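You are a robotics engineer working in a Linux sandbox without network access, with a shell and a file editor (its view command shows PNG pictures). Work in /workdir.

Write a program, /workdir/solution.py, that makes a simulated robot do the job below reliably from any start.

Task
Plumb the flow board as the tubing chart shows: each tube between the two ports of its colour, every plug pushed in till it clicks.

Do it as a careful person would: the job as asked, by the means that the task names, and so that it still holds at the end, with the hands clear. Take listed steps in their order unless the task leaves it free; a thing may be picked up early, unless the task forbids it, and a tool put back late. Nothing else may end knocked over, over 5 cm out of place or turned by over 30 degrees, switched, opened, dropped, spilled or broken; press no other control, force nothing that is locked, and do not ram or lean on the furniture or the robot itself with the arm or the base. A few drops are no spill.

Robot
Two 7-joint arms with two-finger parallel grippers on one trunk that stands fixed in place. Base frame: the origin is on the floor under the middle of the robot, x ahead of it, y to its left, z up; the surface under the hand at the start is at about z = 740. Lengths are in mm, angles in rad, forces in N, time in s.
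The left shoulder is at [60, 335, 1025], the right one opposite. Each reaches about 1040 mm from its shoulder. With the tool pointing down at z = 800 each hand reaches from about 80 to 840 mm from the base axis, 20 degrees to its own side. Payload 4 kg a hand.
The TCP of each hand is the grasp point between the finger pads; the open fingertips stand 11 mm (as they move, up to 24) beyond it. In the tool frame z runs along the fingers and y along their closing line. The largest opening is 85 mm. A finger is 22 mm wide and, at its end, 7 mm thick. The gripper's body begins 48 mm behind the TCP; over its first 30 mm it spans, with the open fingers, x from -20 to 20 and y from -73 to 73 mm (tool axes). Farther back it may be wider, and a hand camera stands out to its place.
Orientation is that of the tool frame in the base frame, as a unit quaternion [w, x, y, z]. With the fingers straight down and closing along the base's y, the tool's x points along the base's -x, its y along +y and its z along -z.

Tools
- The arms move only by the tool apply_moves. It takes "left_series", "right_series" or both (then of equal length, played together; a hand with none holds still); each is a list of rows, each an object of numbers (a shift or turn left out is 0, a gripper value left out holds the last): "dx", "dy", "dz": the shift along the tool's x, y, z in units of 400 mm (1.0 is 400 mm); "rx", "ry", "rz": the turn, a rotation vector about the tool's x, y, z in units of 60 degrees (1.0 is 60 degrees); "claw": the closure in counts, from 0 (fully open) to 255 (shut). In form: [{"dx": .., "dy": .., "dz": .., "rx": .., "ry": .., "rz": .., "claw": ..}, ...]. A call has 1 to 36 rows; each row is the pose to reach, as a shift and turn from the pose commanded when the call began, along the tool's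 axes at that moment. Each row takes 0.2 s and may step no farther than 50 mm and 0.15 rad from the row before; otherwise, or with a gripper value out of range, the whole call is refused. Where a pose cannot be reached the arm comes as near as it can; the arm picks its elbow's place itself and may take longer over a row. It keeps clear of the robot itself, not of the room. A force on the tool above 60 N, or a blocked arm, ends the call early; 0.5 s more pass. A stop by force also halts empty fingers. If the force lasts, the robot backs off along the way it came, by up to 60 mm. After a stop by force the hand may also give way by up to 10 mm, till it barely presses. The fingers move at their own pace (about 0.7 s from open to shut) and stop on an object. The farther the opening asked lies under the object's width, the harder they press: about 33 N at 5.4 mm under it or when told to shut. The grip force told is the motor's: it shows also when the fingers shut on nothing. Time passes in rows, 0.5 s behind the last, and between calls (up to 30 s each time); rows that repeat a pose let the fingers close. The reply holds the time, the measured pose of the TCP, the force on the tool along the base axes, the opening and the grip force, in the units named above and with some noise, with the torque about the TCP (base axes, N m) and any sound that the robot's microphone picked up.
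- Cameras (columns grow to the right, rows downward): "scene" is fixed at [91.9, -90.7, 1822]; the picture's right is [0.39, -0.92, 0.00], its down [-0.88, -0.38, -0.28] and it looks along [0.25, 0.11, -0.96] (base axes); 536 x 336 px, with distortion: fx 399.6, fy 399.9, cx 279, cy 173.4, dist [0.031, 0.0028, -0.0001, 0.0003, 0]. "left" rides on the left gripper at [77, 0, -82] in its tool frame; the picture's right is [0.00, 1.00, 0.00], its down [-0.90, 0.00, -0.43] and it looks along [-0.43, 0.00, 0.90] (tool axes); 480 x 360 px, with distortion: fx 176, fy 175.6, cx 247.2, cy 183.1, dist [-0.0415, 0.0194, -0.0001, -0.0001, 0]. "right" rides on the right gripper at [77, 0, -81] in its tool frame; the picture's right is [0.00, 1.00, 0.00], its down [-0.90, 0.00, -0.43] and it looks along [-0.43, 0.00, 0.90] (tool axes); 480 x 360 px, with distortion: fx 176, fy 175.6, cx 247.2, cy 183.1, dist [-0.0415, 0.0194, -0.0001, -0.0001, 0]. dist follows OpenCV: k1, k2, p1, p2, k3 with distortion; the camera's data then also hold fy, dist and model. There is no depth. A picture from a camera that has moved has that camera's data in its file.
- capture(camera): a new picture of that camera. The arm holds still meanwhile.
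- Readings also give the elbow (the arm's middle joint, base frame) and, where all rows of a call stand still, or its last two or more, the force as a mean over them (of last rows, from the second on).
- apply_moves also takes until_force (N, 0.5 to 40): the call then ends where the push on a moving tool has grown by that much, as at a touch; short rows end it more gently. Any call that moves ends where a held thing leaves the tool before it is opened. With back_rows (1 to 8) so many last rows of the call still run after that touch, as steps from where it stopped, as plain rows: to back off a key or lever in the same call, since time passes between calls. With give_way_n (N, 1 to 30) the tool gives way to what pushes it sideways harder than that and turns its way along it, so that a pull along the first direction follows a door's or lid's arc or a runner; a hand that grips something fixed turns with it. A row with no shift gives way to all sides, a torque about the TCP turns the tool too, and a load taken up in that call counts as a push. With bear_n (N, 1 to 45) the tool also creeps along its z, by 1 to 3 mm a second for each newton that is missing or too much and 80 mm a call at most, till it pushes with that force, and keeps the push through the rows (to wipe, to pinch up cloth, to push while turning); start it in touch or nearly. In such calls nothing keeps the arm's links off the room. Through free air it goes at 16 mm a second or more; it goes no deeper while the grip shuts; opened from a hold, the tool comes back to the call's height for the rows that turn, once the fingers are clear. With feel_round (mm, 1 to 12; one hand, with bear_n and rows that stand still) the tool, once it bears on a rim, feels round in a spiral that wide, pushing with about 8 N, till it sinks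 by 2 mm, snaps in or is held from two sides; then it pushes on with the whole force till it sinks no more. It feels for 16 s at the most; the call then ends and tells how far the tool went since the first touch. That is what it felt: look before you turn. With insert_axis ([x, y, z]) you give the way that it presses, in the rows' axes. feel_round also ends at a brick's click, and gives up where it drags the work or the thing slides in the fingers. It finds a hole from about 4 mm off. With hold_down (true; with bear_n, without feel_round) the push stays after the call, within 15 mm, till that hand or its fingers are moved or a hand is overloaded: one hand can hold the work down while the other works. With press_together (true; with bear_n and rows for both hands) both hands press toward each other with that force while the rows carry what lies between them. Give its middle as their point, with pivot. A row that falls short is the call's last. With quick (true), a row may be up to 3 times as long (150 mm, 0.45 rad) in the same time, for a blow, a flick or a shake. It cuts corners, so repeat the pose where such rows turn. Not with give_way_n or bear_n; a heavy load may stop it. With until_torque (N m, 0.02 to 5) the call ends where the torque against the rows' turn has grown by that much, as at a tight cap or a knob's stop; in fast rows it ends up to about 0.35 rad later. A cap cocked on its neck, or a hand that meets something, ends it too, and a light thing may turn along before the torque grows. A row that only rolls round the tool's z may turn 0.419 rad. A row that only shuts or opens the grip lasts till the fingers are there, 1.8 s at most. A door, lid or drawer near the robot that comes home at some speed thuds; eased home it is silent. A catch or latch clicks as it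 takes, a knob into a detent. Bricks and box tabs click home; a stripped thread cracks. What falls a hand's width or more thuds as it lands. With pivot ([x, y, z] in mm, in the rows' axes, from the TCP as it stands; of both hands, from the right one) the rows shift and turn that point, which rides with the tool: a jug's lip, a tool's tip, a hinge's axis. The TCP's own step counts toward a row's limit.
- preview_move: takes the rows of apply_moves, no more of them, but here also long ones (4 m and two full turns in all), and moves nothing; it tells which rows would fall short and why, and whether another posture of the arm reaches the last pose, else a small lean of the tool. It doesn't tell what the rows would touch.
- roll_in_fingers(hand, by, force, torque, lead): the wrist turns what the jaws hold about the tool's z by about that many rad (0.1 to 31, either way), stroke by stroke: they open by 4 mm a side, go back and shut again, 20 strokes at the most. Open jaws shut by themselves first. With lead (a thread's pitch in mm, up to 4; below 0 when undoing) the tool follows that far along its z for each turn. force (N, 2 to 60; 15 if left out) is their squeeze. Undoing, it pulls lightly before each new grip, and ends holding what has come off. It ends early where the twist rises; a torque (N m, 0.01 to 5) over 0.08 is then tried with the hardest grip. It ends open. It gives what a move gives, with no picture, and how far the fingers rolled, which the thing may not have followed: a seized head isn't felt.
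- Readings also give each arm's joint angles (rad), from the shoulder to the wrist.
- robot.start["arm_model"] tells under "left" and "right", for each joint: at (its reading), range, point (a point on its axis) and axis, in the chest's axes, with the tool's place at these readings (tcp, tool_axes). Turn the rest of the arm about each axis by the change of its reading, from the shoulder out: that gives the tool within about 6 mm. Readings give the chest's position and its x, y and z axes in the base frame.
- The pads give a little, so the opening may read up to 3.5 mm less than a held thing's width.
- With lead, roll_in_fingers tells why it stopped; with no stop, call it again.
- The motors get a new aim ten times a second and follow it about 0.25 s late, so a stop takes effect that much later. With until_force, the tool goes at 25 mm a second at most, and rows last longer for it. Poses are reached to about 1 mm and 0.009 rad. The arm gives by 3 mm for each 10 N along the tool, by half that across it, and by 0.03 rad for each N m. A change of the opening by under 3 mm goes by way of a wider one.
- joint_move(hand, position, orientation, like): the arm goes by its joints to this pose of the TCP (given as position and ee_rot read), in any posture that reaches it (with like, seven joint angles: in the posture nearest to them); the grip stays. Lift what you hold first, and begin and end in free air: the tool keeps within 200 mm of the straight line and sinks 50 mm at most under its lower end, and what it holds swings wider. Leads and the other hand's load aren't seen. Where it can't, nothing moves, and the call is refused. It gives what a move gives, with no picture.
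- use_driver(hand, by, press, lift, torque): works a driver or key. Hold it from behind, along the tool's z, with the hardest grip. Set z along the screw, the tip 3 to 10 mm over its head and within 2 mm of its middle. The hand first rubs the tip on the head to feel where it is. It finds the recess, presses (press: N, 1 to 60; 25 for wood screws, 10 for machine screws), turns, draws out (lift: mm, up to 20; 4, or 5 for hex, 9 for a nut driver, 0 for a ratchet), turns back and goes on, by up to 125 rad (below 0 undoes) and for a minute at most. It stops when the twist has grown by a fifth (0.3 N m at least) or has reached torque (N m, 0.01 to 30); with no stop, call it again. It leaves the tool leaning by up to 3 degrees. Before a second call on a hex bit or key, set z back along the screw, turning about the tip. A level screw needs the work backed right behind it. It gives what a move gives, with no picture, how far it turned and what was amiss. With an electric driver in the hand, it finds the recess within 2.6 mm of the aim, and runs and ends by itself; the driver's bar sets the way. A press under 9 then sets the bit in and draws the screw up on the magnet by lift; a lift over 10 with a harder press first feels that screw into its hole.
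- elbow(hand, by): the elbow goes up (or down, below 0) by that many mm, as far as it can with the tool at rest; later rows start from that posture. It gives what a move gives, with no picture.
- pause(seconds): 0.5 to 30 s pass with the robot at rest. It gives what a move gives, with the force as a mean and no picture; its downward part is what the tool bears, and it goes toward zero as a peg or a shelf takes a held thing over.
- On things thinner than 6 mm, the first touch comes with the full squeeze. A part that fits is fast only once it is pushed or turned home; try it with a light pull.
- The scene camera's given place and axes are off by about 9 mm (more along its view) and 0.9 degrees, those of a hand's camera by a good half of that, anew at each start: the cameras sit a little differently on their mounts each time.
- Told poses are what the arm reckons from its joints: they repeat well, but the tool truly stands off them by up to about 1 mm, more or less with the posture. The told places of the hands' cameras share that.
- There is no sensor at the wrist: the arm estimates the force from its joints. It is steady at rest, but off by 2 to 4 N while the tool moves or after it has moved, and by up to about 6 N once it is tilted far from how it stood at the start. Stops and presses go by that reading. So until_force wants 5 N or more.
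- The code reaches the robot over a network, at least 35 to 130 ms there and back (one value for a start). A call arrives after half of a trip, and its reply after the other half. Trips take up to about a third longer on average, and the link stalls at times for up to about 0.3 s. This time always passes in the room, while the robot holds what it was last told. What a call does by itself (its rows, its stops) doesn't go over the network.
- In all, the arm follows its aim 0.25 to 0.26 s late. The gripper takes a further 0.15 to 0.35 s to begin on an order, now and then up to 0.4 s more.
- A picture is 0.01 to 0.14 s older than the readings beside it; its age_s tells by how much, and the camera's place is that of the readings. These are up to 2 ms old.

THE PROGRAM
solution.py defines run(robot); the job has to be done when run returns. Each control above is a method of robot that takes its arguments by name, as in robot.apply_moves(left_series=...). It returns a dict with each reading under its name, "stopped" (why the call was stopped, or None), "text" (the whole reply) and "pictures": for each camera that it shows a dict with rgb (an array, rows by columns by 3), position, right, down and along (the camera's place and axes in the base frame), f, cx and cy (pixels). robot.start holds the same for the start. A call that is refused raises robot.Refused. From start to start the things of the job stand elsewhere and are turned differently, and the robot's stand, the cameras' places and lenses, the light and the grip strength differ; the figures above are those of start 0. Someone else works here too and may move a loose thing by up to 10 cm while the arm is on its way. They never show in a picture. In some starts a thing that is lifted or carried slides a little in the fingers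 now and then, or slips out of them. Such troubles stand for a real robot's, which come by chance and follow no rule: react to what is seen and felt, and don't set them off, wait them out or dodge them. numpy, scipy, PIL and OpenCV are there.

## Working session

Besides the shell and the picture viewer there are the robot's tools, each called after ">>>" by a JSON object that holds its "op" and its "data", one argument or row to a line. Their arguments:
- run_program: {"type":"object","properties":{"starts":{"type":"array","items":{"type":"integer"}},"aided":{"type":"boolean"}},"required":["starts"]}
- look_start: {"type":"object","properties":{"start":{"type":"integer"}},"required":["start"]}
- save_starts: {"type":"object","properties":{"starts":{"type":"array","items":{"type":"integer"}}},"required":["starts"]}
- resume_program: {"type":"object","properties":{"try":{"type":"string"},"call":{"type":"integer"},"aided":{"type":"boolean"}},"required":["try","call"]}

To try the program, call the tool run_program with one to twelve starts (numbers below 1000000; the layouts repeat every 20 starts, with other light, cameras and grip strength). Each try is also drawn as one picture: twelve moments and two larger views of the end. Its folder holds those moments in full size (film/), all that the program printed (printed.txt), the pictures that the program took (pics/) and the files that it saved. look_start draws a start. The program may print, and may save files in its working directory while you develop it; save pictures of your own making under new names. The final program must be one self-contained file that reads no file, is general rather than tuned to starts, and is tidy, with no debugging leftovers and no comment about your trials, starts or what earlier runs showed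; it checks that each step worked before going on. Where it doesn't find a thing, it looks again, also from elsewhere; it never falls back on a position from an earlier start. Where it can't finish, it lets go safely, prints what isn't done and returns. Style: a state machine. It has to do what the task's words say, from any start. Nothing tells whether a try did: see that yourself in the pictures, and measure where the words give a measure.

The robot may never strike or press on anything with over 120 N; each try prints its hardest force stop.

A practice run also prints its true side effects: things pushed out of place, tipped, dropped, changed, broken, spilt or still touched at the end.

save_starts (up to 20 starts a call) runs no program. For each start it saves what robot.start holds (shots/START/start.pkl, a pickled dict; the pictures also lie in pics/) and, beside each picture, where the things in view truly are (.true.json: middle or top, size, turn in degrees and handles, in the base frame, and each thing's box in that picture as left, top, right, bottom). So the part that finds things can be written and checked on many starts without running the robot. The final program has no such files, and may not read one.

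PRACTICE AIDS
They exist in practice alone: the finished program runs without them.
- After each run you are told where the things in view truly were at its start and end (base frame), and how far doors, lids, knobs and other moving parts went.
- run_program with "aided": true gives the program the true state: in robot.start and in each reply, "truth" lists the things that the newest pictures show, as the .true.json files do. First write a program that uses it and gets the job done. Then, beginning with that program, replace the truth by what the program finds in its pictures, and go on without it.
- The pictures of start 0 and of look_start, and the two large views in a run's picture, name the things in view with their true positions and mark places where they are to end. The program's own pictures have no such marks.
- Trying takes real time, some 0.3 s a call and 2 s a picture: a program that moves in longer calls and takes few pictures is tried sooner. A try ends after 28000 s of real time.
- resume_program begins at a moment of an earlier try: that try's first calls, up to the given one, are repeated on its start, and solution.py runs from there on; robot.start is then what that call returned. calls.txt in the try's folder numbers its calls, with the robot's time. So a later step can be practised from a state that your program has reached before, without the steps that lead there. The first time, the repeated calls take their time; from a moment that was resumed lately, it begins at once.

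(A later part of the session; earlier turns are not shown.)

```bash
cd /workdir; cat > tr.py <<'E'
import json,pickle,numpy as np
for s in range(20):
    th={}
    for c in ('scene','left','right'):
        for t in json.load(open(f'shots/{s}/pics/000_{c}.true.json'))['things']:
            th[(t['name'],tuple(t.get('centre',t.get('top',[]))))]=t
    d=pickle.load(open(f'shots/{s}/start.pkl','rb'))
    print(s,'L',np.round(d['left_position']),'R',np.round(d['right_position']),'f',d['pictures']['left']['f'],d['chest position'], [{k:v for k,v in t.items() if k not in('box','tilt')} for t in th.values() if 'tube' not in t['name']])
    print('    ',' '.join(f"{t['name'][:3]}({t['centre'][0]:.0f},{t['centre'][1]:.0f},{t['centre'][2]:.0f};{t['yaw']:.0f})" for t in th.values() if 'plug' in t['name']))
E
python3 tr.py
```

```text
0 L [ 433.  153. 1079.] R [ 433. -156. 1068.] f 176.0 [0.1, 0.0, 1024.6] [{'name': 'flow board', 'centre': [330.0, 41.0, 762.0], 'size': [350.0, 196.0, 45.0], 'yaw': -90.0, 'foot_top_z': [740.0, 785.0]}]
     red(359,-200,747;69) red(364,-244,747;137) yel(484,-60,747;8) yel(546,-369,747;-172) blu(345,-321,747;111) blu(369,-378,747;109) gre(282,458,747;82) gre(274,392,747;82) bla(318,332,747;67) bla(294,271,747;67)
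1 L [ 516.  170. 1023.] R [ 528. -342. 1006.] f 176.0 [-0.1, 0.1, 1024.7] [{'name': 'tubing chart', 'centre': [731.0, 7.0, 873.0], 'size': [420.0, 193.0, 265.0], 'yaw': -71.0, 'foot_top_z': [740.0, 1005.0]}]
     red(441,-242,747;-94) red(439,-306,747;-75) yel(537,-125,747;15) yel(610,-432,747;-167) blu(291,-295,747;118) blu(328,-350,747;122) gre(324,433,747;90) gre(326,367,747;90) bla(414,280,747;86) bla(413,214,747;86)
2 L [ 442.  124. 1074.] R [ 546. -308.  998.] f 176.0 [0.1, 0.2, 1024.6] [{'name': 'tubing chart', 'centre': [726.0, -170.0, 873.0], 'size': [420.0, 193.0, 265.0], 'yaw': -93.0, 'foot_top_z': [740.0, 1005.0]}]
     red(463,-290,747;98) red(473,-355,747;103) yel(573,-213,747;89) yel(579,-529,747;178) blu(392,-371,747;81) blu(384,-436,747;81) gre(458,367,747;104) gre(476,304,747;104) bla(427,255,747;101) bla(442,191,747;101)
3 L [ 376.   -6. 1095.] R [ 423. -342. 1086.] f 176.0 [-0.1, -0.1, 1024.8] [{'name': 'flow board', 'centre': [335.0, -108.0, 762.0], 'size': [350.0, 196.0, 45.0], 'yaw': -95.0, 'foot_top_z': [740.0, 785.0]}]
     red(312,-330,747;107) red(333,-392,747;106) yel(486,-173,747;-8) yel(456,-488,747;-4) blu(400,-421,747;89) blu(401,-487,747;88) gre(364,340,747;76) gre(350,275,747;76) bla(346,198,747;102) bla(362,134,747;103)
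4 L [ 504.  202. 1053.] R [ 480. -254. 1003.] f 176.0 [0.1, -0.0, 1024.7] [{'name': 'tubing chart', 'centre': [684.0, -6.0, 873.0], 'size': [420.0, 193.0, 265.0], 'yaw': -88.0, 'foot_top_z': [740.0, 1005.0]}]
     red(396,-233,747;110) red(423,-293,747;-172) yel(554,-74,747;-4) yel(525,-388,747;168) blu(296,-318,747;114) blu(325,-378,747;114) gre(365,408,747;76) gre(350,344,747;76) bla(399,269,747;70) bla(379,206,747;75)
5 L [ 504.  205. 1048.] R [ 464. -283. 1067.] f 176.0 [-0.1, 0.1, 1024.9] [{'name': 'flow board', 'centre': [486.0, 8.0, 762.0], 'size': [350.0, 196.0, 45.0], 'yaw': -87.0, 'foot_top_z': [740.0, 785.0]}]
     red(439,-224,747;64) red(413,-284,747;65) yel(648,-140,747;-8) yel(624,-455,747;-107) blu(538,-320,747;92) blu(546,-391,747;93) gre(466,430,747;116) gre(497,372,747;116) bla(517,297,747;113) bla(545,237,747;113)
6 L [ 516.  173. 1002.] R [ 496. -222.  999.] f 176.0 [0.1, -0.0, 1024.9] [{'name': 'tubing chart', 'centre': [710.0, 78.0, 873.0], 'size': [420.0, 193.0, 265.0], 'yaw': -101.0, 'foot_top_z': [740.0, 1005.0]}]
     red(313,-221,747;89) red(314,-287,747;88) yel(548,-24,747;8) yel(611,-333,747;-172) blu(407,-253,747;144) blu(371,-309,747;54) gre(289,375,747;97) gre(299,310,747;97) bla(404,273,747;110) bla(428,212,747;110)
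7 L [ 444.  119. 1041.] R [ 478. -260. 1080.] f 176.0 [-0.1, -0.1, 1024.7] [{'name': 'flow board', 'centre': [429.0, 0.0, 762.0], 'size': [350.0, 196.0, 45.0], 'yaw': -95.0, 'foot_top_z': [740.0, 785.0]}]
     red(463,-247,747;121) red(498,-303,747;125) yel(575,-136,747;93) yel(607,-450,747;-177) blu(391,-315,747;98) blu(404,-380,747;99) gre(446,397,747;81) gre(439,332,747;82) bla(362,285,747;69) bla(341,222,747;69)
8 L [ 436.  147. 1093.] R [ 510. -321.  990.] f 176.0 [0.1, 0.1, 1024.8] [{'name': 'tubing chart', 'centre': [651.0, -28.0, 873.0], 'size': [420.0, 193.0, 265.0], 'yaw': -80.0, 'foot_top_z': [740.0, 1005.0]}]
     red(336,-219,747;79) red(327,-284,747;78) yel(459,-71,747;9) yel(522,-381,747;-86) blu(413,-340,747;119) blu(423,-388,747;109) gre(314,437,747;63) gre(287,377,747;63) bla(248,291,747;94) bla(255,226,747;94)
9 L [ 508.  193. 1004.] R [ 486. -244.  992.] f 176.0 [-0.1, -0.1, 1024.8] [{'name': 'tubing chart', 'centre': [711.0, -59.0, 873.0], 'size': [420.0, 193.0, 265.0], 'yaw': -80.0, 'foot_top_z': [740.0, 1005.0]}]
     red(380,-243,747;117) red(411,-304,747;-152) yel(525,-139,747;27) yel(576,-445,747;-5) blu(323,-344,747;122) blu(360,-399,747;122) gre(411,311,747;76) gre(396,246,747;84) bla(333,295,747;78) bla(321,230,747;78)
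10 L [ 450.   98. 1075.] R [ 469. -275. 1061.] f 176.0 [-0.1, 0.1, 1024.7] [{'name': 'flow board', 'centre': [443.0, -43.0, 762.0], 'size': [350.0, 196.0, 45.0], 'yaw': -93.0, 'foot_top_z': [740.0, 785.0]}]
     red(415,-256,747;59) red(383,-314,747;59) yel(580,-108,747;1) yel(604,-423,747;-179) blu(517,-421,747;57) blu(483,-478,747;57) gre(429,383,747;66) gre(404,322,747;66) bla(350,264,747;81) bla(341,199,747;81)
11 L [ 447.  108. 1052.] R [ 462. -286. 1067.] f 176.0 [0.0, -0.0, 1024.8] [{'name': 'flow board', 'centre': [365.0, -4.0, 762.0], 'size': [350.0, 196.0, 45.0], 'yaw': -88.0, 'foot_top_z': [740.0, 785.0]}]
     red(307,-206,747;95) red(315,-272,747;95) yel(511,-145,747;-3) yel(506,-460,747;-8) blu(336,-359,747;95) blu(345,-425,747;93) gre(373,389,747;76) gre(360,324,747;76) bla(291,266,747;83) bla(285,201,747;83)
12 L [ 436.  147. 1051.] R [ 492. -231. 1009.] f 176.0 [0.2, 0.1, 1024.7] [{'name': 'flow board', 'centre': [479.0, 36.0, 762.0], 'size': [350.0, 196.0, 45.0], 'yaw': -87.0, 'foot_top_z': [740.0, 785.0]}]
     red(437,-179,747;103) red(454,-243,747;103) yel(627,-100,747;-21) yel(531,-401,747;156) blu(550,-267,747;84) blu(541,-321,748;169) gre(572,453,747;62) gre(543,394,747;62) bla(448,330,747;64) bla(422,269,747;65)
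13 L [510. 189. 992.] R [ 472. -269. 1065.] f 176.0 [0.1, 0.1, 1024.8] [{'name': 'tubing chart', 'centre': [690.0, -28.0, 873.0], 'size': [420.0, 193.0, 265.0], 'yaw': -90.0, 'foot_top_z': [740.0, 1005.0]}]
     red(360,-213,747;100) red(373,-277,747;100) yel(516,-94,747;2) yel(545,-408,747;-178) blu(294,-369,747;90) blu(296,-435,747;90) gre(302,390,747;80) gre(292,324,747;80) bla(420,302,747;114) bla(449,243,747;114)
14 L [ 452.   84. 1059.] R [ 550. -435. 1003.] f 176.0 [0.1, -0.1, 1024.9] [{'name': 'tubing chart', 'centre': [646.0, -66.0, 873.0], 'size': [420.0, 193.0, 265.0], 'yaw': -92.0, 'foot_top_z': [740.0, 1005.0]}]
     red(243,-271,747;83) red(235,-336,747;83) yel(491,-110,747;-3) yel(504,-426,747;-89) blu(397,-304,747;-92) blu(402,-370,747;-72) gre(328,365,747;106) gre(348,302,747;106) bla(306,249,747;93) bla(311,183,747;93)
15 L [ 432.  157. 1097.] R [ 520. -157. 1014.] f 176.0 [-0.1, -0.2, 1024.7] [{'name': 'tubing chart', 'centre': [674.0, 48.0, 873.0], 'size': [420.0, 193.0, 265.0], 'yaw': -104.0, 'foot_top_z': [740.0, 1005.0]}, {'name': 'flow board', 'centre': [321.0, 52.0, 762.0], 'size': [350.0, 196.0, 45.0], 'yaw': -93.0, 'foot_top_z': [740.0, 785.0]}]
     red(317,-185,747;73) red(300,-248,747;73) yel(469,-67,747;0) yel(486,-382,747;180) blu(271,-328,747;62) gre(361,429,747;56) gre(326,373,747;56) bla(253,335,747;83) bla(247,270,747;83)
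16 L [ 376.   10. 1021.] R [ 474. -411. 1034.] f 176.0 [-0.0, -0.1, 1024.9] [{'name': 'flow board', 'centre': [455.0, -110.0, 763.0], 'size': [350.0, 196.0, 45.0], 'yaw': -93.0, 'foot_top_z': [740.0, 785.0]}]
     red(420,-350,747;111) red(446,-410,747;111) yel(593,-223,747;7) yel(648,-534,747;-173) blu(383,-482,747;105) blu(402,-546,747;105) gre(411,284,747;113) gre(439,224,747;113) bla(387,174,747;52) bla(350,120,747;57)
17 L [ 432.  157. 1092.] R [ 510. -188. 1018.] f 176.0 [-0.1, -0.3, 1024.8] [{'name': 'tubing chart', 'centre': [709.0, -76.0, 873.0], 'size': [420.0, 193.0, 265.0], 'yaw': -79.0, 'foot_top_z': [740.0, 1005.0]}]
     red(398,-163,747;105) red(415,-227,747;105) yel(521,-55,747;81) yel(513,-371,747;176) blu(301,-329,747;103) blu(318,-392,747;103) gre(375,450,747;99) gre(388,385,747;99) bla(433,343,747;96) bla(442,278,747;96)
18 L [ 432.  158. 1075.] R [ 475. -265. 1075.] f 176.0 [0.0, -0.1, 1024.7] [{'name': 'flow board', 'centre': [390.0, 3.0, 762.0], 'size': [350.0, 196.0, 45.0], 'yaw': -92.0, 'foot_top_z': [740.0, 785.0]}]
     red(399,-225,747;98) red(409,-290,747;100) yel(538,-80,747;-8) yel(507,-394,747;-6) blu(362,-339,747;94) blu(369,-405,747;95) gre(323,430,747;91) gre(327,364,747;91) bla(391,280,747;125) bla(431,228,747;126)
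19 L [ 482.  251. 1070.] R [ 429. -166. 1089.] f 176.0 [-0.0, -0.0, 1024.9] [{'name': 'flow board', 'centre': [458.0, 50.0, 762.0], 'size': [350.0, 196.0, 45.0], 'yaw': -89.0, 'foot_top_z': [740.0, 785.0]}]
     red(365,-174,747;90) red(367,-240,747;90) yel(585,-56,747;4) yel(623,-370,747;-177) blu(456,-296,747;80) blu(447,-361,747;80) gre(496,465,747;60) gre(465,407,747;60) bla(361,344,747;85) bla(357,278,747;85)
```

```bash
cd /workdir; mkdir -p dev; cat > dev/base.py <<'E'
import time, pickle
import numpy as np, cv2
from scipy.spatial.transform import Rotation as Rot
UP=np.array([0,0,1.]); 
def unit(v): v=np.asarray(v,float); return v/np.linalg.norm(v)
def hdir(deg): a=np.radians(deg); return np.array([np.cos(a),np.sin(a),0.])
def frame(x,z): 
    z=unit(z); x=unit(x-z*(x@z)); return np.column_stack([x,np.cross(z,x),z])
def tilted(az,th):
    "tool x toward azimuth az; z tilted by th toward it"
    a=hdir(az); t=np.radians(th); return frame(np.sin(t)*UP+np.cos(t)*a,-np.cos(t)*UP+np.sin(t)*a)
class Bot:
    def __init__(s,robot):
        s.r=robot; s.last=robot.start; s.n=0; s.log=[]; s.t0=time.time()
    def pose(s,h):
        q=s.last[h+'_ee_rot']; return np.array(s.last[h+'_position'],float),Rot.from_quat([q[1],q[2],q[3],q[0]]).as_matrix()
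    def take(s,rep,tag=''):
        s.last={**s.last,**rep}
        return rep
    def show(s,h,tag=''):
        l=s.last; print(tag,'t',l['time'],'rt %.0f'%(time.time()-s.t0),h,l[h+'_position'],'F',l[h+'_force'],'w',l[h+'_width'],'g',l[h+'_grasp_force'],'q',l[h+'_joint angles'],'stop',l['stopped'],[x for x in l['text'].split('\n') if not x.startswith(('left_','right_','chest','time'))])
    def move(s,goals,claw={},step=40,turn=0.12,hold=0,**kw):
        d={}; n=1
        for h,(p,R) in goals.items():
            p0,R0=s.pose(h); 
            if R is None: R=R0
            d[h]=(R0.T@(np.asarray(p,float)-p0),Rot.from_matrix(R0.T@R).as_rotvec())
            n=max(n,int(np.ceil(max(np.linalg.norm(d[h][0])/step,np.linalg.norm(d[h][1])/turn))))
        n=min(n,36-hold)
        args={}
        for h,(t,r) in d.items():
            rows=[]
            for i in list(range(1,n+1))+[n]*hold:
                row=dict(zip(('dx','dy','dz','rx','ry','rz'),map(float,np.r_[t*i/n/400,r*i/n/(np.pi/3)])))
                if h in claw: row['claw']=claw[h]
                rows.append(row)
            args[h+'_series']=rows
        rep=s.take(s.r.apply_moves(**args,**kw))
        for h in goals: s.show(h,'move err %.1f'%np.linalg.norm(s.pose(h)[0]-goals[h][0]))
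        return rep
    def go(s,h,p,R=None,claw=None,**kw): return s.move({h:(np.asarray(p,float),R)},{} if claw is None else {h:claw},**kw)
    def grip(s,h,c):
        rep=s.take(s.r.apply_moves(**{h+'_series':[{'claw':c}]})); s.show(h,'grip %d'%c); return rep
    def cap(s,c,name=None):
        rep=s.r.capture(camera=c); s.take(rep); pic=rep['pictures'][c]
        name=name or 'c%02d_%s'%(s.n,c); s.n+=1
        pickle.dump(dict(pic=pic,state={k:v for k,v in s.last.items() if k!='pictures'}),open(name+'.pkl','wb'))
        print('cap',name,s.last['time'],'rt %.0f'%(time.time()-s.t0))
        return pic
E
cat > dev/e1.py <<'E'
def run(robot):
    b=Bot(robot)
    print([k for k in robot.start], dir(robot))
    # start 2
    r=b.go('right',[430,-300,960],tilted(180,0),claw=150)
    print(r.keys(), r['pictures'].keys(), r['text'])
    b.cap('right'); print(b.last['text'])
    for p,az,th in (([420,30,880],180,15),([420,-110,880],180,15),([500,-40,900],180,25)):
        b.go('left',p,tilted(az,th)); b.cap('left')
    b.go('left',[440,200,1000],tilted(180,0))
    c=np.array([384,-436,747.]); az=81+90; a=hdir(az)
    R=tilted(az,50)
    G=np.array([-5,0,19.5])
    p=c-a*6-R@G
    print('corner',p+R@[-11,0,24])
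    b.go('right',p+UP*50,R,claw=150); b.cap('right'); b.cap('scene')
    b.go('right',p+UP*10,R); b.cap('right')
    b.go('right',p-UP*5,R,until_force=6,step=3); b.cap('right'); b.cap('scene')
    b.go('right',b.pose('right')[0]+UP*3)
    b.grip('right',255); b.cap('right')
    b.go('right',p+UP*60,R); b.cap('right'); b.cap('scene')
    b.go('right',p+UP*150,R); b.cap('scene')
    b.go('right',[420,-330,1100],tilted(az,-40)); b.cap('scene'); b.cap('right'); b.cap('scene'); b.cap('scene')
E
cat dev/base.py dev/e1.py > solution.py
```

```text
(no output)
```

>>> {"op": "run_program", "data": {
  "starts": [2],
  "aided": true
}}

```text
start 2: the program ran to its end; ended at 24 s after 30 calls; force stops 0; side effects: flow blue tube b is still touched; picture: runs/002_start2/film.png
truly, at the start (base frame, mm): red tube middle [559.0, -309.0, 744.0]; red tube plug middle [463.0, -290.0, 747.0], turned 98.0 degrees; red tube plug middle [473.0, -355.0, 747.0], turned 103.0 degrees; yellow tube middle [576.0, -371.0, 743.0]; yellow tube plug middle [573.0, -213.0, 747.0], turned 89.0 degrees; yellow tube plug middle [579.0, -529.0, 747.0], turned 178.0 degrees; blue tube middle [479.0, -414.0, 743.0]; blue tube plug middle [392.0, -371.0, 747.0], turned 81.0 degrees; blue tube plug middle [384.0, -436.0, 747.0], turned 81.0 degrees; green tube middle [555.0, 361.0, 743.0]; green tube plug middle [458.0, 367.0, 747.0], turned 104.0 degrees; green tube plug middle [476.0, 304.0, 747.0], turned 104.0 degrees; black tube middle [524.0, 244.0, 743.0]; black tube plug middle [427.0, 255.0, 747.0], turned 101.0 degrees; black tube plug middle [442.0, 191.0, 747.0], turned 101.0 degrees; tubing chart middle [726.0, -170.0, 873.0], turned -93.0 degrees
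truly, at the end (base frame, mm): red tube middle [559.0, -309.0, 744.0]; red tube plug middle [463.0, -290.0, 747.0], turned 98.0 degrees; red tube plug middle [473.0, -355.0, 747.0], turned 101.0 degrees; yellow tube middle [579.0, -371.0, 743.0]; yellow tube plug middle [573.0, -213.0, 747.0], turned 132.0 degrees; yellow tube plug middle [579.0, -529.0, 747.0], turned 174.0 degrees; blue tube middle [480.0, -335.0, 996.0]; blue tube plug middle [483.0, -318.0, 830.0], turned 23.0 degrees; blue tube plug middle [439.0, -333.0, 1082.0], turned 170.0 degrees; green tube middle [555.0, 361.0, 743.0]; green tube plug middle [458.0, 367.0, 747.0], turned 104.0 degrees; green tube plug middle [476.0, 304.0, 747.0], turned 104.0 degrees; black tube middle [524.0, 244.0, 743.0]; black tube plug middle [427.0, 255.0, 747.0], turned 101.0 degrees; black tube plug middle [442.0, 191.0, 747.0], turned 101.0 degrees; flow board middle [439.0, -67.0, 762.0], turned -94.0 degrees
oints allow a turn about the tool's z of: [1.396, -6.109]"]
corner [ 390.33061377 -437.00267072  739.5111891 ]
move err 0.8 t 12.1 rt 8 right [402.2, -438.9, 813.8] F [1.8, 0.7, 1.9] w 34.9 g 0.0 q [-0.607, 1.216, -0.78, 1.255, 0.532, 1.815, 2.745] stop None ["right joints allow a turn about the tool's z of: [6.283, -0.524]"]
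cap c04_right 12.1 rt 9
cap c05_scene 12.1 rt 9
move err 0.6 t 13.3 rt 10 right [401.9, -439.1, 773.0] F [2.0, 0.6, 3.4] w 34.9 g 0.1 q [-0.595, 1.286, -0.756, 1.244, 0.565, 1.763, 2.749] stop None ["right joints allow a turn about the tool's z of: [6.283, -0.524]"]
cap c06_right 13.3 rt 10
move err 5.1 t 15.2 rt 12 right [401.8, -439.2, 763.4] F [1.5, 1.4, 4.0] w 34.9 g 0.1 q [-0.593, 1.3, -0.749, 1.243, 0.574, 1.749, 2.751] stop stopped in row 5 (right hand): the force on the tool changed by as much as was asked; the commanded pose now lies on the row's line, as far along as the tool got ["right joints allow a turn about the tool's z of: [6.283, -0.524]", "stopped in row 5 (right hand): the force on the tool changed by as much as was asked; the commanded pose now lies on the row's line, as far along as the tool got"]
cap c07_right 15.2 rt 12
cap c08_scene 15.2 rt 13
move err 1.0 t 16.2 rt 13 right [401.0, -438.9, 765.9] F [2.5, 1.5, 1.9] w 34.9 g 0.0 q [-0.595, 1.295, -0.75, 1.248, 0.571, 1.749, 2.749] stop None ["right joints allow a turn about the tool's z of: [6.283, -0.524]"]
grip 255 t 17.6 rt 15 right [401.0, -438.9, 765.9] F [2.6, 1.5, 2.0] w 13.9 g 27.7 q [-0.595, 1.295, -0.75, 1.248, 0.571, 1.749, 2.749] stop None ["right joints allow a turn about the tool's z of: [6.283, -0.524]"]
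cap c09_right 17.6 rt 15
move err 0.9 t 18.7 rt 17 right [401.7, -438.6, 824.2] F [2.1, 1.4, 0.2] w 13.9 g 27.9 q [-0.606, 1.201, -0.78, 1.255, 0.522, 1.833, 2.747] stop None ["right joints allow a turn about the tool's z of: [6.283, -0.524]"]
cap c10_right 18.7 rt 18
cap c11_scene 18.7 rt 18
move err 0.7 t 20.1 rt 21 right [402.1, -439.2, 913.3] F [2.8, 1.3, -0.4] w 13.9 g 27.7 q [-0.614, 1.068, -0.82, 1.22, 0.45, 1.983, 2.754] stop None ["right joints allow a turn about the tool's z of: [6.283, -0.349]"]
cap c12_scene 20.1 rt 22
move err 0.8 t 23.9 rt 28 right [420.7, -329.7, 1099.8] F [0.0, 1.0, -1.1] w 13.9 g 27.8 q [-2.114, 0.391, -2.543, 2.159, 0.805, 0.833, 2.171] stop None ["right joints allow a turn about the tool's z of: [5.76, -1.396]"]
cap c13_scene 23.9 rt 28
cap c14_right 23.9 rt 29
cap c15_scene 23.9 rt 30
cap c16_scene 23.9 rt 30
```

```bash
cd /workdir; ls
```

```text
dev
pics
runs
shots
solution.py
start0
tr.py
v
```

```bash
cd /workdir/runs/002_start2; ls . pics film; head -c 5000 printed.txt; cat calls.txt | cut -c1-100 | head -8; cd /workdir; cat > mont.py <<'E'
import sys,cv2,numpy as np,pickle,glob
# mont.py out cols scale files...
out,cols,sc=sys.argv[1],int(sys.argv[2]),float(sys.argv[3])
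ims=[]
for f in sys.argv[4:]:
    im=pickle.load(open(f,'rb'))['pic']['rgb'][...,::-1] if f.endswith('pkl') else cv2.imread(f)
    if im.shape[:2]==(360,480): im=im[::-1,::-1]
    im=cv2.resize(np.ascontiguousarray(im),None,fx=sc,fy=sc,interpolation=cv2.INTER_CUBIC if sc>1 else cv2.INTER_AREA)
    cv2.putText(im,f.split('/')[-1][:-4],(3,14),0,0.5,(0,255,255),1)
    ims.append(im)
H=max(i.shape[0] for i in ims);W=max(i.shape[1] for i in ims)
rows=-(-len(ims)//cols); o=np.zeros((rows*H,cols*W,3),np.uint8)
for k,i in enumerate(ims): o[k//cols*H:k//cols*H+i.shape[0],k%cols*W:k%cols*W+i.shape[1]]=i
cv2.imwrite('/workdir/v/'+out+'.png',o)
E
R=runs/002_start2; python3 mont.py a 3 1.3 $R/c0[1-4]*.pkl $R/c07*.pkl $R/c09*.pkl $R/c10*.pkl $R/c14*.pkl;  python3 mont.py b 3 1.2 $R/c{08,11,12,13,15,16}*scene.pkl
```

```text
.:
c00_right.pkl
c01_left.pkl
c02_left.pkl
c03_left.pkl
c04_right.pkl
c05_scene.pkl
c06_right.pkl
c07_right.pkl
c08_scene.pkl
c09_right.pkl
c10_right.pkl
c11_scene.pkl
c12_scene.pkl
c13_scene.pkl
c14_right.pkl
c15_scene.pkl
c16_scene.pkl
calls.txt
film
film.png
pics
printed.txt
solution.py

film:
00_0s.png
01_5s.png
02_12s.png
03_12s.png
04_15s.png
05_19s.png
06_19s.png
07_20s.png
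08_24s.png
09_24s.png
10_24s.png
11_24s.png

pics:
000_left.json
000_left.png
000_right.json
000_right.png
000_scene.json
000_scene.png
002_right.json
002_right.png
004_left.json
004_left.png
006_left.json
006_left.png
009_left.json
009_left.png
013_right.json
013_right.png
014_scene.json
014_scene.png
016_right.json
016_right.png
018_right.json
018_right.png
019_scene.json
019_scene.png
022_right.json
022_right.png
024_right.json
024_right.png
025_scene.json
025_scene.png
027_scene.json
027_scene.png
029_scene.json
029_scene.png
030_right.json
030_right.png
031_scene.json
031_scene.png
032_scene.json
032_scene.png
['stopped', 'text', 'time', 'left_position', 'left_ee_rot', 'left_force', 'left_torque', 'left_width', 'left_grasp_force', 'left_joint angles', 'left_elbow', 'right_position', 'right_ee_rot', 'right_force', 'right_torque', 'right_width', 'right_grasp_force', 'right_joint angles', 'right_elbow', 'chest position', 'chest axes', 'truth', 'pictures', 'arm_model'] ['Refused', '__class__', '__delattr__', '__dict__', '__dir__', '__doc__', '__eq__', '__firstlineno__', '__format__', '__ge__', '__getattr__', '__getattribute__', '__getstate__', '__gt__', '__hash__', '__init__', '__init_subclass__', '__le__', '__lt__', '__module__', '__ne__', '__new__', '__reduce__', '__reduce_ex__', '__repr__', '__setattr__', '__sizeof__', '__static_attributes__', '__str__', '__subclasshook__', '__weakref__', '_answer', '_n', 'start']
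move err 1.1 t 1.4 rt 1 right [429.4, -300.7, 959.4] F [0.1, 0.3, 1.1] w 34.9 g 0.0 q [-0.752, 0.504, -1.19, 1.85, 0.518, 1.145, 2.519] stop None ["right joints allow a turn about the tool's z of: [6.283, -1.222]"]
dict_keys(['stopped', 'text', 'time', 'left_position', 'left_ee_rot', 'left_force', 'left_torque', 'left_width', 'left_grasp_force', 'left_joint angles', 'left_elbow', 'right_position', 'right_ee_rot', 'right_force', 'right_torque', 'right_width', 'right_grasp_force', 'right_joint angles', 'right_elbow', "right joints allow a turn about the tool's z of", 'chest position', 'chest axes', 'truth', 'pictures']) dict_keys([]) time: 1.4
left_position: [442.5, 124.3, 1074.0]
left_ee_rot: [0.0, 0.0, 1.0, -0.001]
left_force: [0.4, 0.6, 0.1]
left_torque: [-0.1, 0.06, 0.04]
left_width: 85.2
left_grasp_force: 0.1
left_joint angles: [-0.005, 0.384, -0.744, 1.395, 0.257, 1.459, 2.414]
left_elbow: [213.9, 338.1, 1416.1]
right_position: [429.4, -300.7, 959.4]
right_ee_rot: [0.001, 0.001, 1.0, -0.001]
right_force: [0.1, 0.3, 1.1]
right_torque: [-0.1, 0.0, -0.05]
right_width: 34.9
right_grasp_force: 0.0
right_joint angles: [-0.752, 0.504, -1.19, 1.85, 0.518, 1.145, 2.519]
right_elbow: [197.8, -471.8, 1396.1]
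right joints allow a turn about the tool's z of: [6.283, -1.222]
chest position: [0.1, 0.2, 1024.6]
chest axes: [[1.0, 0.0, 0.0], [0.0, 1.0, 0.0], [0.0, 0.0, 1.0]]
cap c00_right 1.4 rt 1
taken
move err 0.8 t 3.3 rt 2 left [420.2, 29.3, 880.3] F [1.4, -0.6, 0.0] w 85.2 g 0.1 q [0.23, 0.803, -0.679, 1.429, 0.304, 1.251, 2.229] stop None ["left joints allow a turn about the tool's z of: [1.396, -6.283]"]
cap c01_left 3.3 rt 3
move err 0.7 t 5.0 rt 4 left [419.3, -110.0, 879.8] F [0.8, -0.2, 0.1] w 85.2 g 0.1 q [0.524, 0.979, -0.648, 1.026, 0.314, 1.415, 2.105] stop None ["left joints allow a turn about the tool's z of: [1.222, -5.76]"]
cap c02_left 5.0 rt 4
move err 0.9 t 7.0 rt 5 left [499.9, -40.4, 900.8] F [1.6, 1.0, 1.3] w 85.2 g 0.1 q [0.41, 1.138, -0.654, 0.63, 0.276, 1.792, 2.339] stop None ["left joints allow a turn about the tool's z of: [0.873, -5.76]"]
cap c03_left 7.0 rt 6
move err 1.8 t 9.9 rt 7 left [441.6, 200.6, 999.4] F [1.5, -0.5, 0.8] w 85.2 g 0.1 q [-0.241, 0.37, -0.777, 1.676, 0.274, 1.21, 2.543] stop None ["left joints allow a turn about the tool's z of: [1.396, -6.109]"]
corner [ 390.33061377 -437.00267072  739.5111891 ]
move err 0.8 t 12.1 rt 8 right [402.2, -438.9, 813.8] F [1.8, 0.7, 1.9] w 34.9 g 0.0 q [-0.607, 1.216, -0.78, 1.255, 0.532, 1.815, 2.745] stop None ["right joints allow a turn about the tool's z of: [6.283, -0.524]"]
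cap c04_right 12.1 rt 9
cap c05_scene 12.1 rt 9
move err 0.6 t 13.3 rt 10 right [401.9, -439.1, 773.0] F [2.0, 0.6, 3.4] w 34.9 g 0.1 q [-0.595, 1.286, -0.756, 1.244, 0.565, 1.763, 2.749] stop None ["right joints allow a turn about the tool's z of: [6.283, -0.524]"]
cap c06_right 13.3 rt 10
move err 5.1 t 15.2 rt 12 right [401.8, -439.2, 763.4] F [1.5, 1.4, 4.0] w 34.9 g 0.1 q [-0.593, 1.3, -0.749, 1.243, 0.574, 1.749, 2.751] stop stopped in row 5 (right hand): the force on the tool changed by as much as was asked; the commanded pose now lies on the row's line, as far along as the tool got ["right joints allow a turn about the tool's z of: [6.283, -0.524]", "stopped in row 5 (right hand): the force on the tool changed by as much as was asked; the commanded pose now lies on the row's line, as far along as the tool got"]
cap c07_right 15.2 rt 12
cap c08_scene 15.2 rt 13
move err 1.0 t 16.2 rt 13 right [401.0, -438.9, 765.9] F [2.5, 1.5, 1.9] w 34.9 g 0.0 q [-0.595, 1.295, -0.75, 1.248, 0.571, 1.749, 2.749] stop None ["right joints allow a turn about the tool's z of: [6.283, -0.524]"]
grip 255 t 17.6 rt 15 right [401.0, -438.9, 765.9] F [2.6, 1.5, 2.0] w 13.9 g 27.7 q [-0.595, 1.295, -0.75, 1.248, 0.571, 1.749, 2.749] stop None ["right joints allow a turn about the tool's z of: [6.283, -0.524]"]
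cap c09_right 17.6 rt 15
move err 0.9 t 18.7 rt 17 right [401.7, -438.6, 824.2] F [2.1, 1.4, 0.2] w 13.9 g 27.9 q [-0.606, 1.201, -0.78, 1.255, 0.522, 1.833, 2.747] stop None ["right joints allow a turn about the tool's z of: [6.283, -0.524]"]
cap c10_right 18.7 rt 18
c1 1.4 s apply_moves
2 1.5 s capture
3 3.3 s apply_moves
4 3.4 s capture
5 5.0 s apply_moves
6 5.1 s capture
7 7.0 s apply_moves
8 7.1 s capture
```

View /workdir/v/a.png

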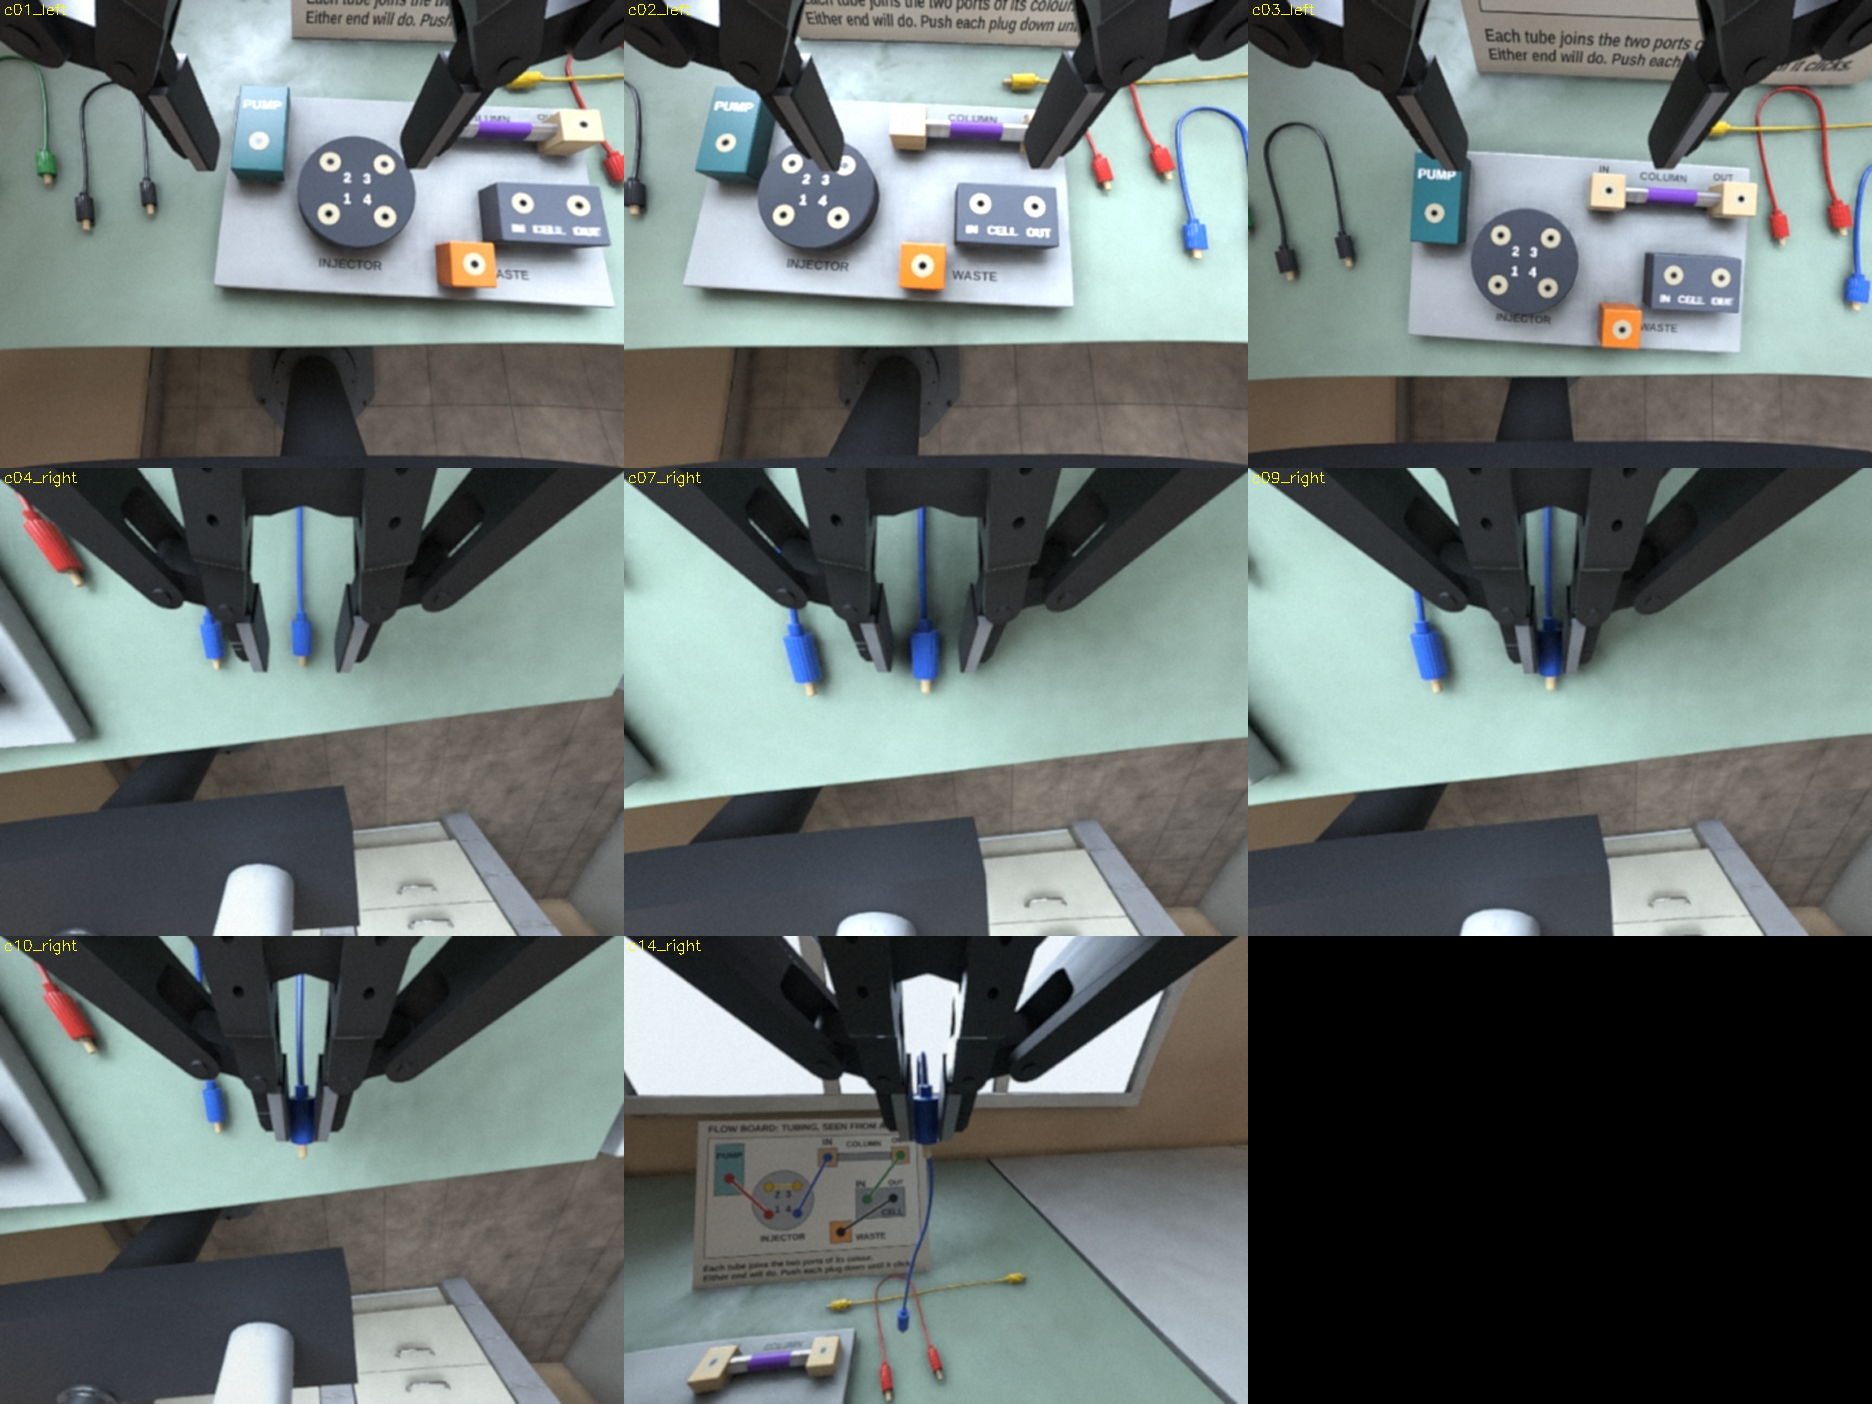

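View /workdir/v/b.png

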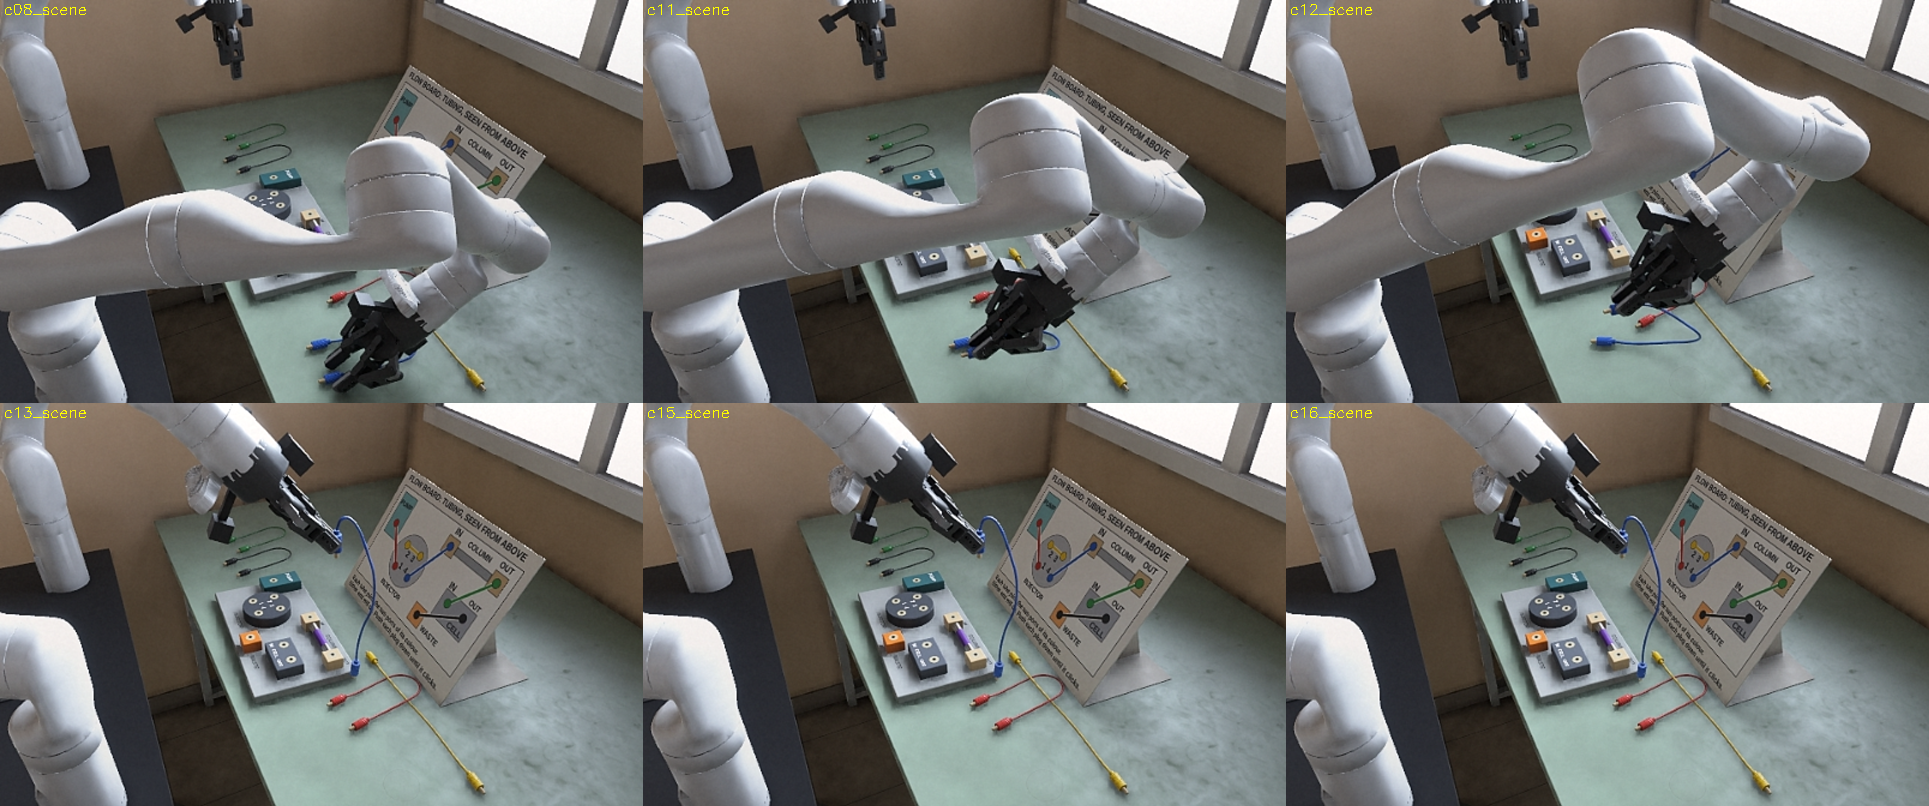

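```bash
cd /workdir; cat > dev/e2.py <<'E'
def run(robot):
    b=Bot(robot)
    # start 7: board at 429,0
    b.go('right',[430,-380,1000],tilted(180,0))
    for p,az,th in (([450,0,900],180,20),([440,80,850],180,20),([440,-80,850],180,20),([400,0,900],180,-20),([420,30,880],130,0),([420,0,880],90,15),([420,0,880],215,0)):
        b.go('left',p,tilted(az,th)); b.cap('left')
    b.go('left',[430,380,1000],tilted(180,0))
    for p,az,th in (([450,0,900],180,20),([440,80,850],180,20),([440,-80,850],180,20),([400,0,900],180,-20),([420,-30,880],230,0),([420,0,880],270,15)):
        b.go('right',p,tilted(az,th)); b.cap('right')
    b.go('right',[400,-120,900],tilted(180,0),claw=213)
    b.cap('right');b.cap('scene')
    b.go('left',[400,90,1000],tilted(90,-65)); b.cap('left'); 
    b.go('left',[400,90,1100],tilted(90,-65)); b.cap('left'); b.cap('scene')
    b.go('right',[400,-120,900],tilted(270,0),claw=213); b.cap('left');b.cap('scene')
    b.go('left',[400,90,1000],tilted(90,-65)); b.cap('left'); 
    b.grip('right',150); b.cap('left')
E
cat dev/base.py dev/e2.py > solution.py
```

```text
(no output)
```

>>> {"op": "run_program", "data": {
  "starts": [7],
  "aided": true
}}

```text
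start 7: the program ran to its end; ended at 50 s after 43 calls; force stops 0; side effects: none; picture: runs/003_start7/film.png
truly, at the start (base frame, mm): red tube middle [559.0, -226.0, 744.0]; red tube plug middle [463.0, -247.0, 747.0], turned 121.0 degrees; red tube plug middle [498.0, -303.0, 747.0], turned 125.0 degrees; yellow tube middle [591.0, -293.0, 743.0]; yellow tube plug middle [575.0, -136.0, 747.0], turned 93.0 degrees; yellow tube plug middle [607.0, -450.0, 747.0], turned -177.0 degrees; blue tube middle [489.0, -343.0, 742.0]; blue tube plug middle [391.0, -315.0, 747.0], turned 98.0 degrees; blue tube plug middle [404.0, -380.0, 747.0], turned 99.0 degrees; green tube middle [534.0, 354.0, 743.0]; green tube plug middle [446.0, 397.0, 747.0], turned 81.0 degrees; green tube plug middle [439.0, 332.0, 747.0], turned 82.0 degrees; black tube middle [438.0, 223.0, 743.0]; black tube plug middle [362.0, 285.0, 747.0], turned 69.0 degrees; black tube plug middle [341.0, 222.0, 747.0], turned 69.0 degrees; flow board middle [429.0, 0.0, 762.0], turned -95.0 degrees
truly, at the end (base frame, mm): red tube middle [559.0, -226.0, 744.0]; red tube plug middle [463.0, -247.0, 747.0], turned 121.0 degrees; red tube plug middle [498.0, -303.0, 747.0], turned 125.0 degrees; yellow tube middle [591.0, -293.0, 743.0]; yellow tube plug middle [575.0, -136.0, 747.0], turned 93.0 degrees; yellow tube plug middle [607.0, -450.0, 747.0], turned -177.0 degrees; blue tube middle [489.0, -343.0, 742.0]; blue tube plug middle [391.0, -315.0, 747.0], turned 98.0 degrees; blue tube plug middle [404.0, -380.0, 747.0], turned 99.0 degrees; green tube middle [534.0, 354.0, 743.0]; green tube plug middle [446.0, 397.0, 747.0], turned 81.0 degrees; green tube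 plug middle [439.0, 332.0, 747.0], turned 82.0 degrees; black tube middle [438.0, 223.0, 743.0]; black tube plug middle [362.0, 285.0, 747.0], turned 69.0 degrees; black tube plug middle [341.0, 222.0, 747.0], turned 69.0 degrees; flow board middle [429.0, 0.0, 762.0], turned -95.0 degrees
 left [423.6, 247.4, 989.0] F [0.9, 0.7, 0.0] w 85.0 g 0.0 q [-0.773, 0.998, -1.943, 1.927, 1.007, 1.518, 1.995] stop stopped in row 4 (left hand): the arm was blocked (upper arm on something outside); the commanded pose is now the measured one ["left joints allow a turn about the tool's z of: [1.222, -6.109]", 'the left upper arm leant on something, up to 68 N', 'hardest press of base, trunk or arm so far: 67 N', 'stops so far: 2', 'stopped in row 4 (left hand): the arm was blocked (upper arm on something outside); the commanded pose is now the measured one']
cap c15_left 40.7 rt 25
move err 143.4 t 42.9 rt 26 left [417.9, 202.3, 1012.6] F [0.1, -1.4, -0.4] w 85.0 g 0.0 q [-0.768, 1.014, -2.065, 1.995, 1.059, 1.433, 2.094] stop stopped in row 4 (left hand): the arm was blocked (upper arm on something outside); the commanded pose is now the measured one ["left joints allow a turn about the tool's z of: [1.222, -6.283]", 'the left upper arm leant on something, up to 87 N', 'hardest press of base, trunk or arm so far: 85 N', 'stops so far: 3', 'stopped in row 4 (left hand): the arm was blocked (upper arm on something outside); the commanded pose is now the measured one']
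cap c16_left 42.9 rt 27
cap c17_scene 42.9 rt 27
move err 0.5 t 46.6 rt 28 right [399.6, -120.1, 900.3] F [-2.3, 1.2, -0.3] w 14.4 g 0.0 q [-0.216, 1.243, -1.806, 1.861, 1.189, 1.691, 3.004] stop None ["right joints allow a turn about the tool's z of: [6.283, -0.175]", 'hardest press of base, trunk or arm so far: 85 N', 'stops so far: 3']
cap c18_left 46.6 rt 29
cap c19_scene 46.6 rt 29
move err 84.3 t 48.7 rt 30 left [414.8, 171.7, 1014.4] F [0.0, 0.6, 1.6] w 85.0 g 0.0 q [-0.744, 1.042, -2.098, 2.058, 1.126, 1.358, 2.14] stop stopped in row 3 (left hand): the arm was blocked (forearm on something outside); the commanded pose is now the measured one ["left joints allow a turn about the tool's z of: [1.047, -6.283]", 'the left forearm leant on something, up to 79 N', 'hardest press of base, trunk or arm so far: 85 N', 'stops so far: 4', 'stopped in row 3 (left hand): the arm was blocked (forearm on something outside); the commanded pose is now the measured one']
cap c20_left 48.7 rt 31
grip 150 t 50.2 rt 31 right [399.9, -119.9, 900.1] F [-2.0, 0.9, 0.6] w 35.1 g 0.2 q [-0.216, 1.243, -1.806, 1.859, 1.187, 1.691, 3.007] stop None ["right joints allow a turn about the tool's z of: [6.283, -0.175]", 'hardest press of base, trunk or arm so far: 85 N', 'stops so far: 4']
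cap c21_left 50.2 rt 32
```

```bash
cd /workdir; R=$(ls -d runs/*|tail -1); python3 mont.py a 4 1 $R/c0*.pkl $R/c1[012]*.pkl; python3 mont.py b 3 1.2 $R/c1[3-9]*.pkl $R/c2*.pkl
```

```text
(no output)
```

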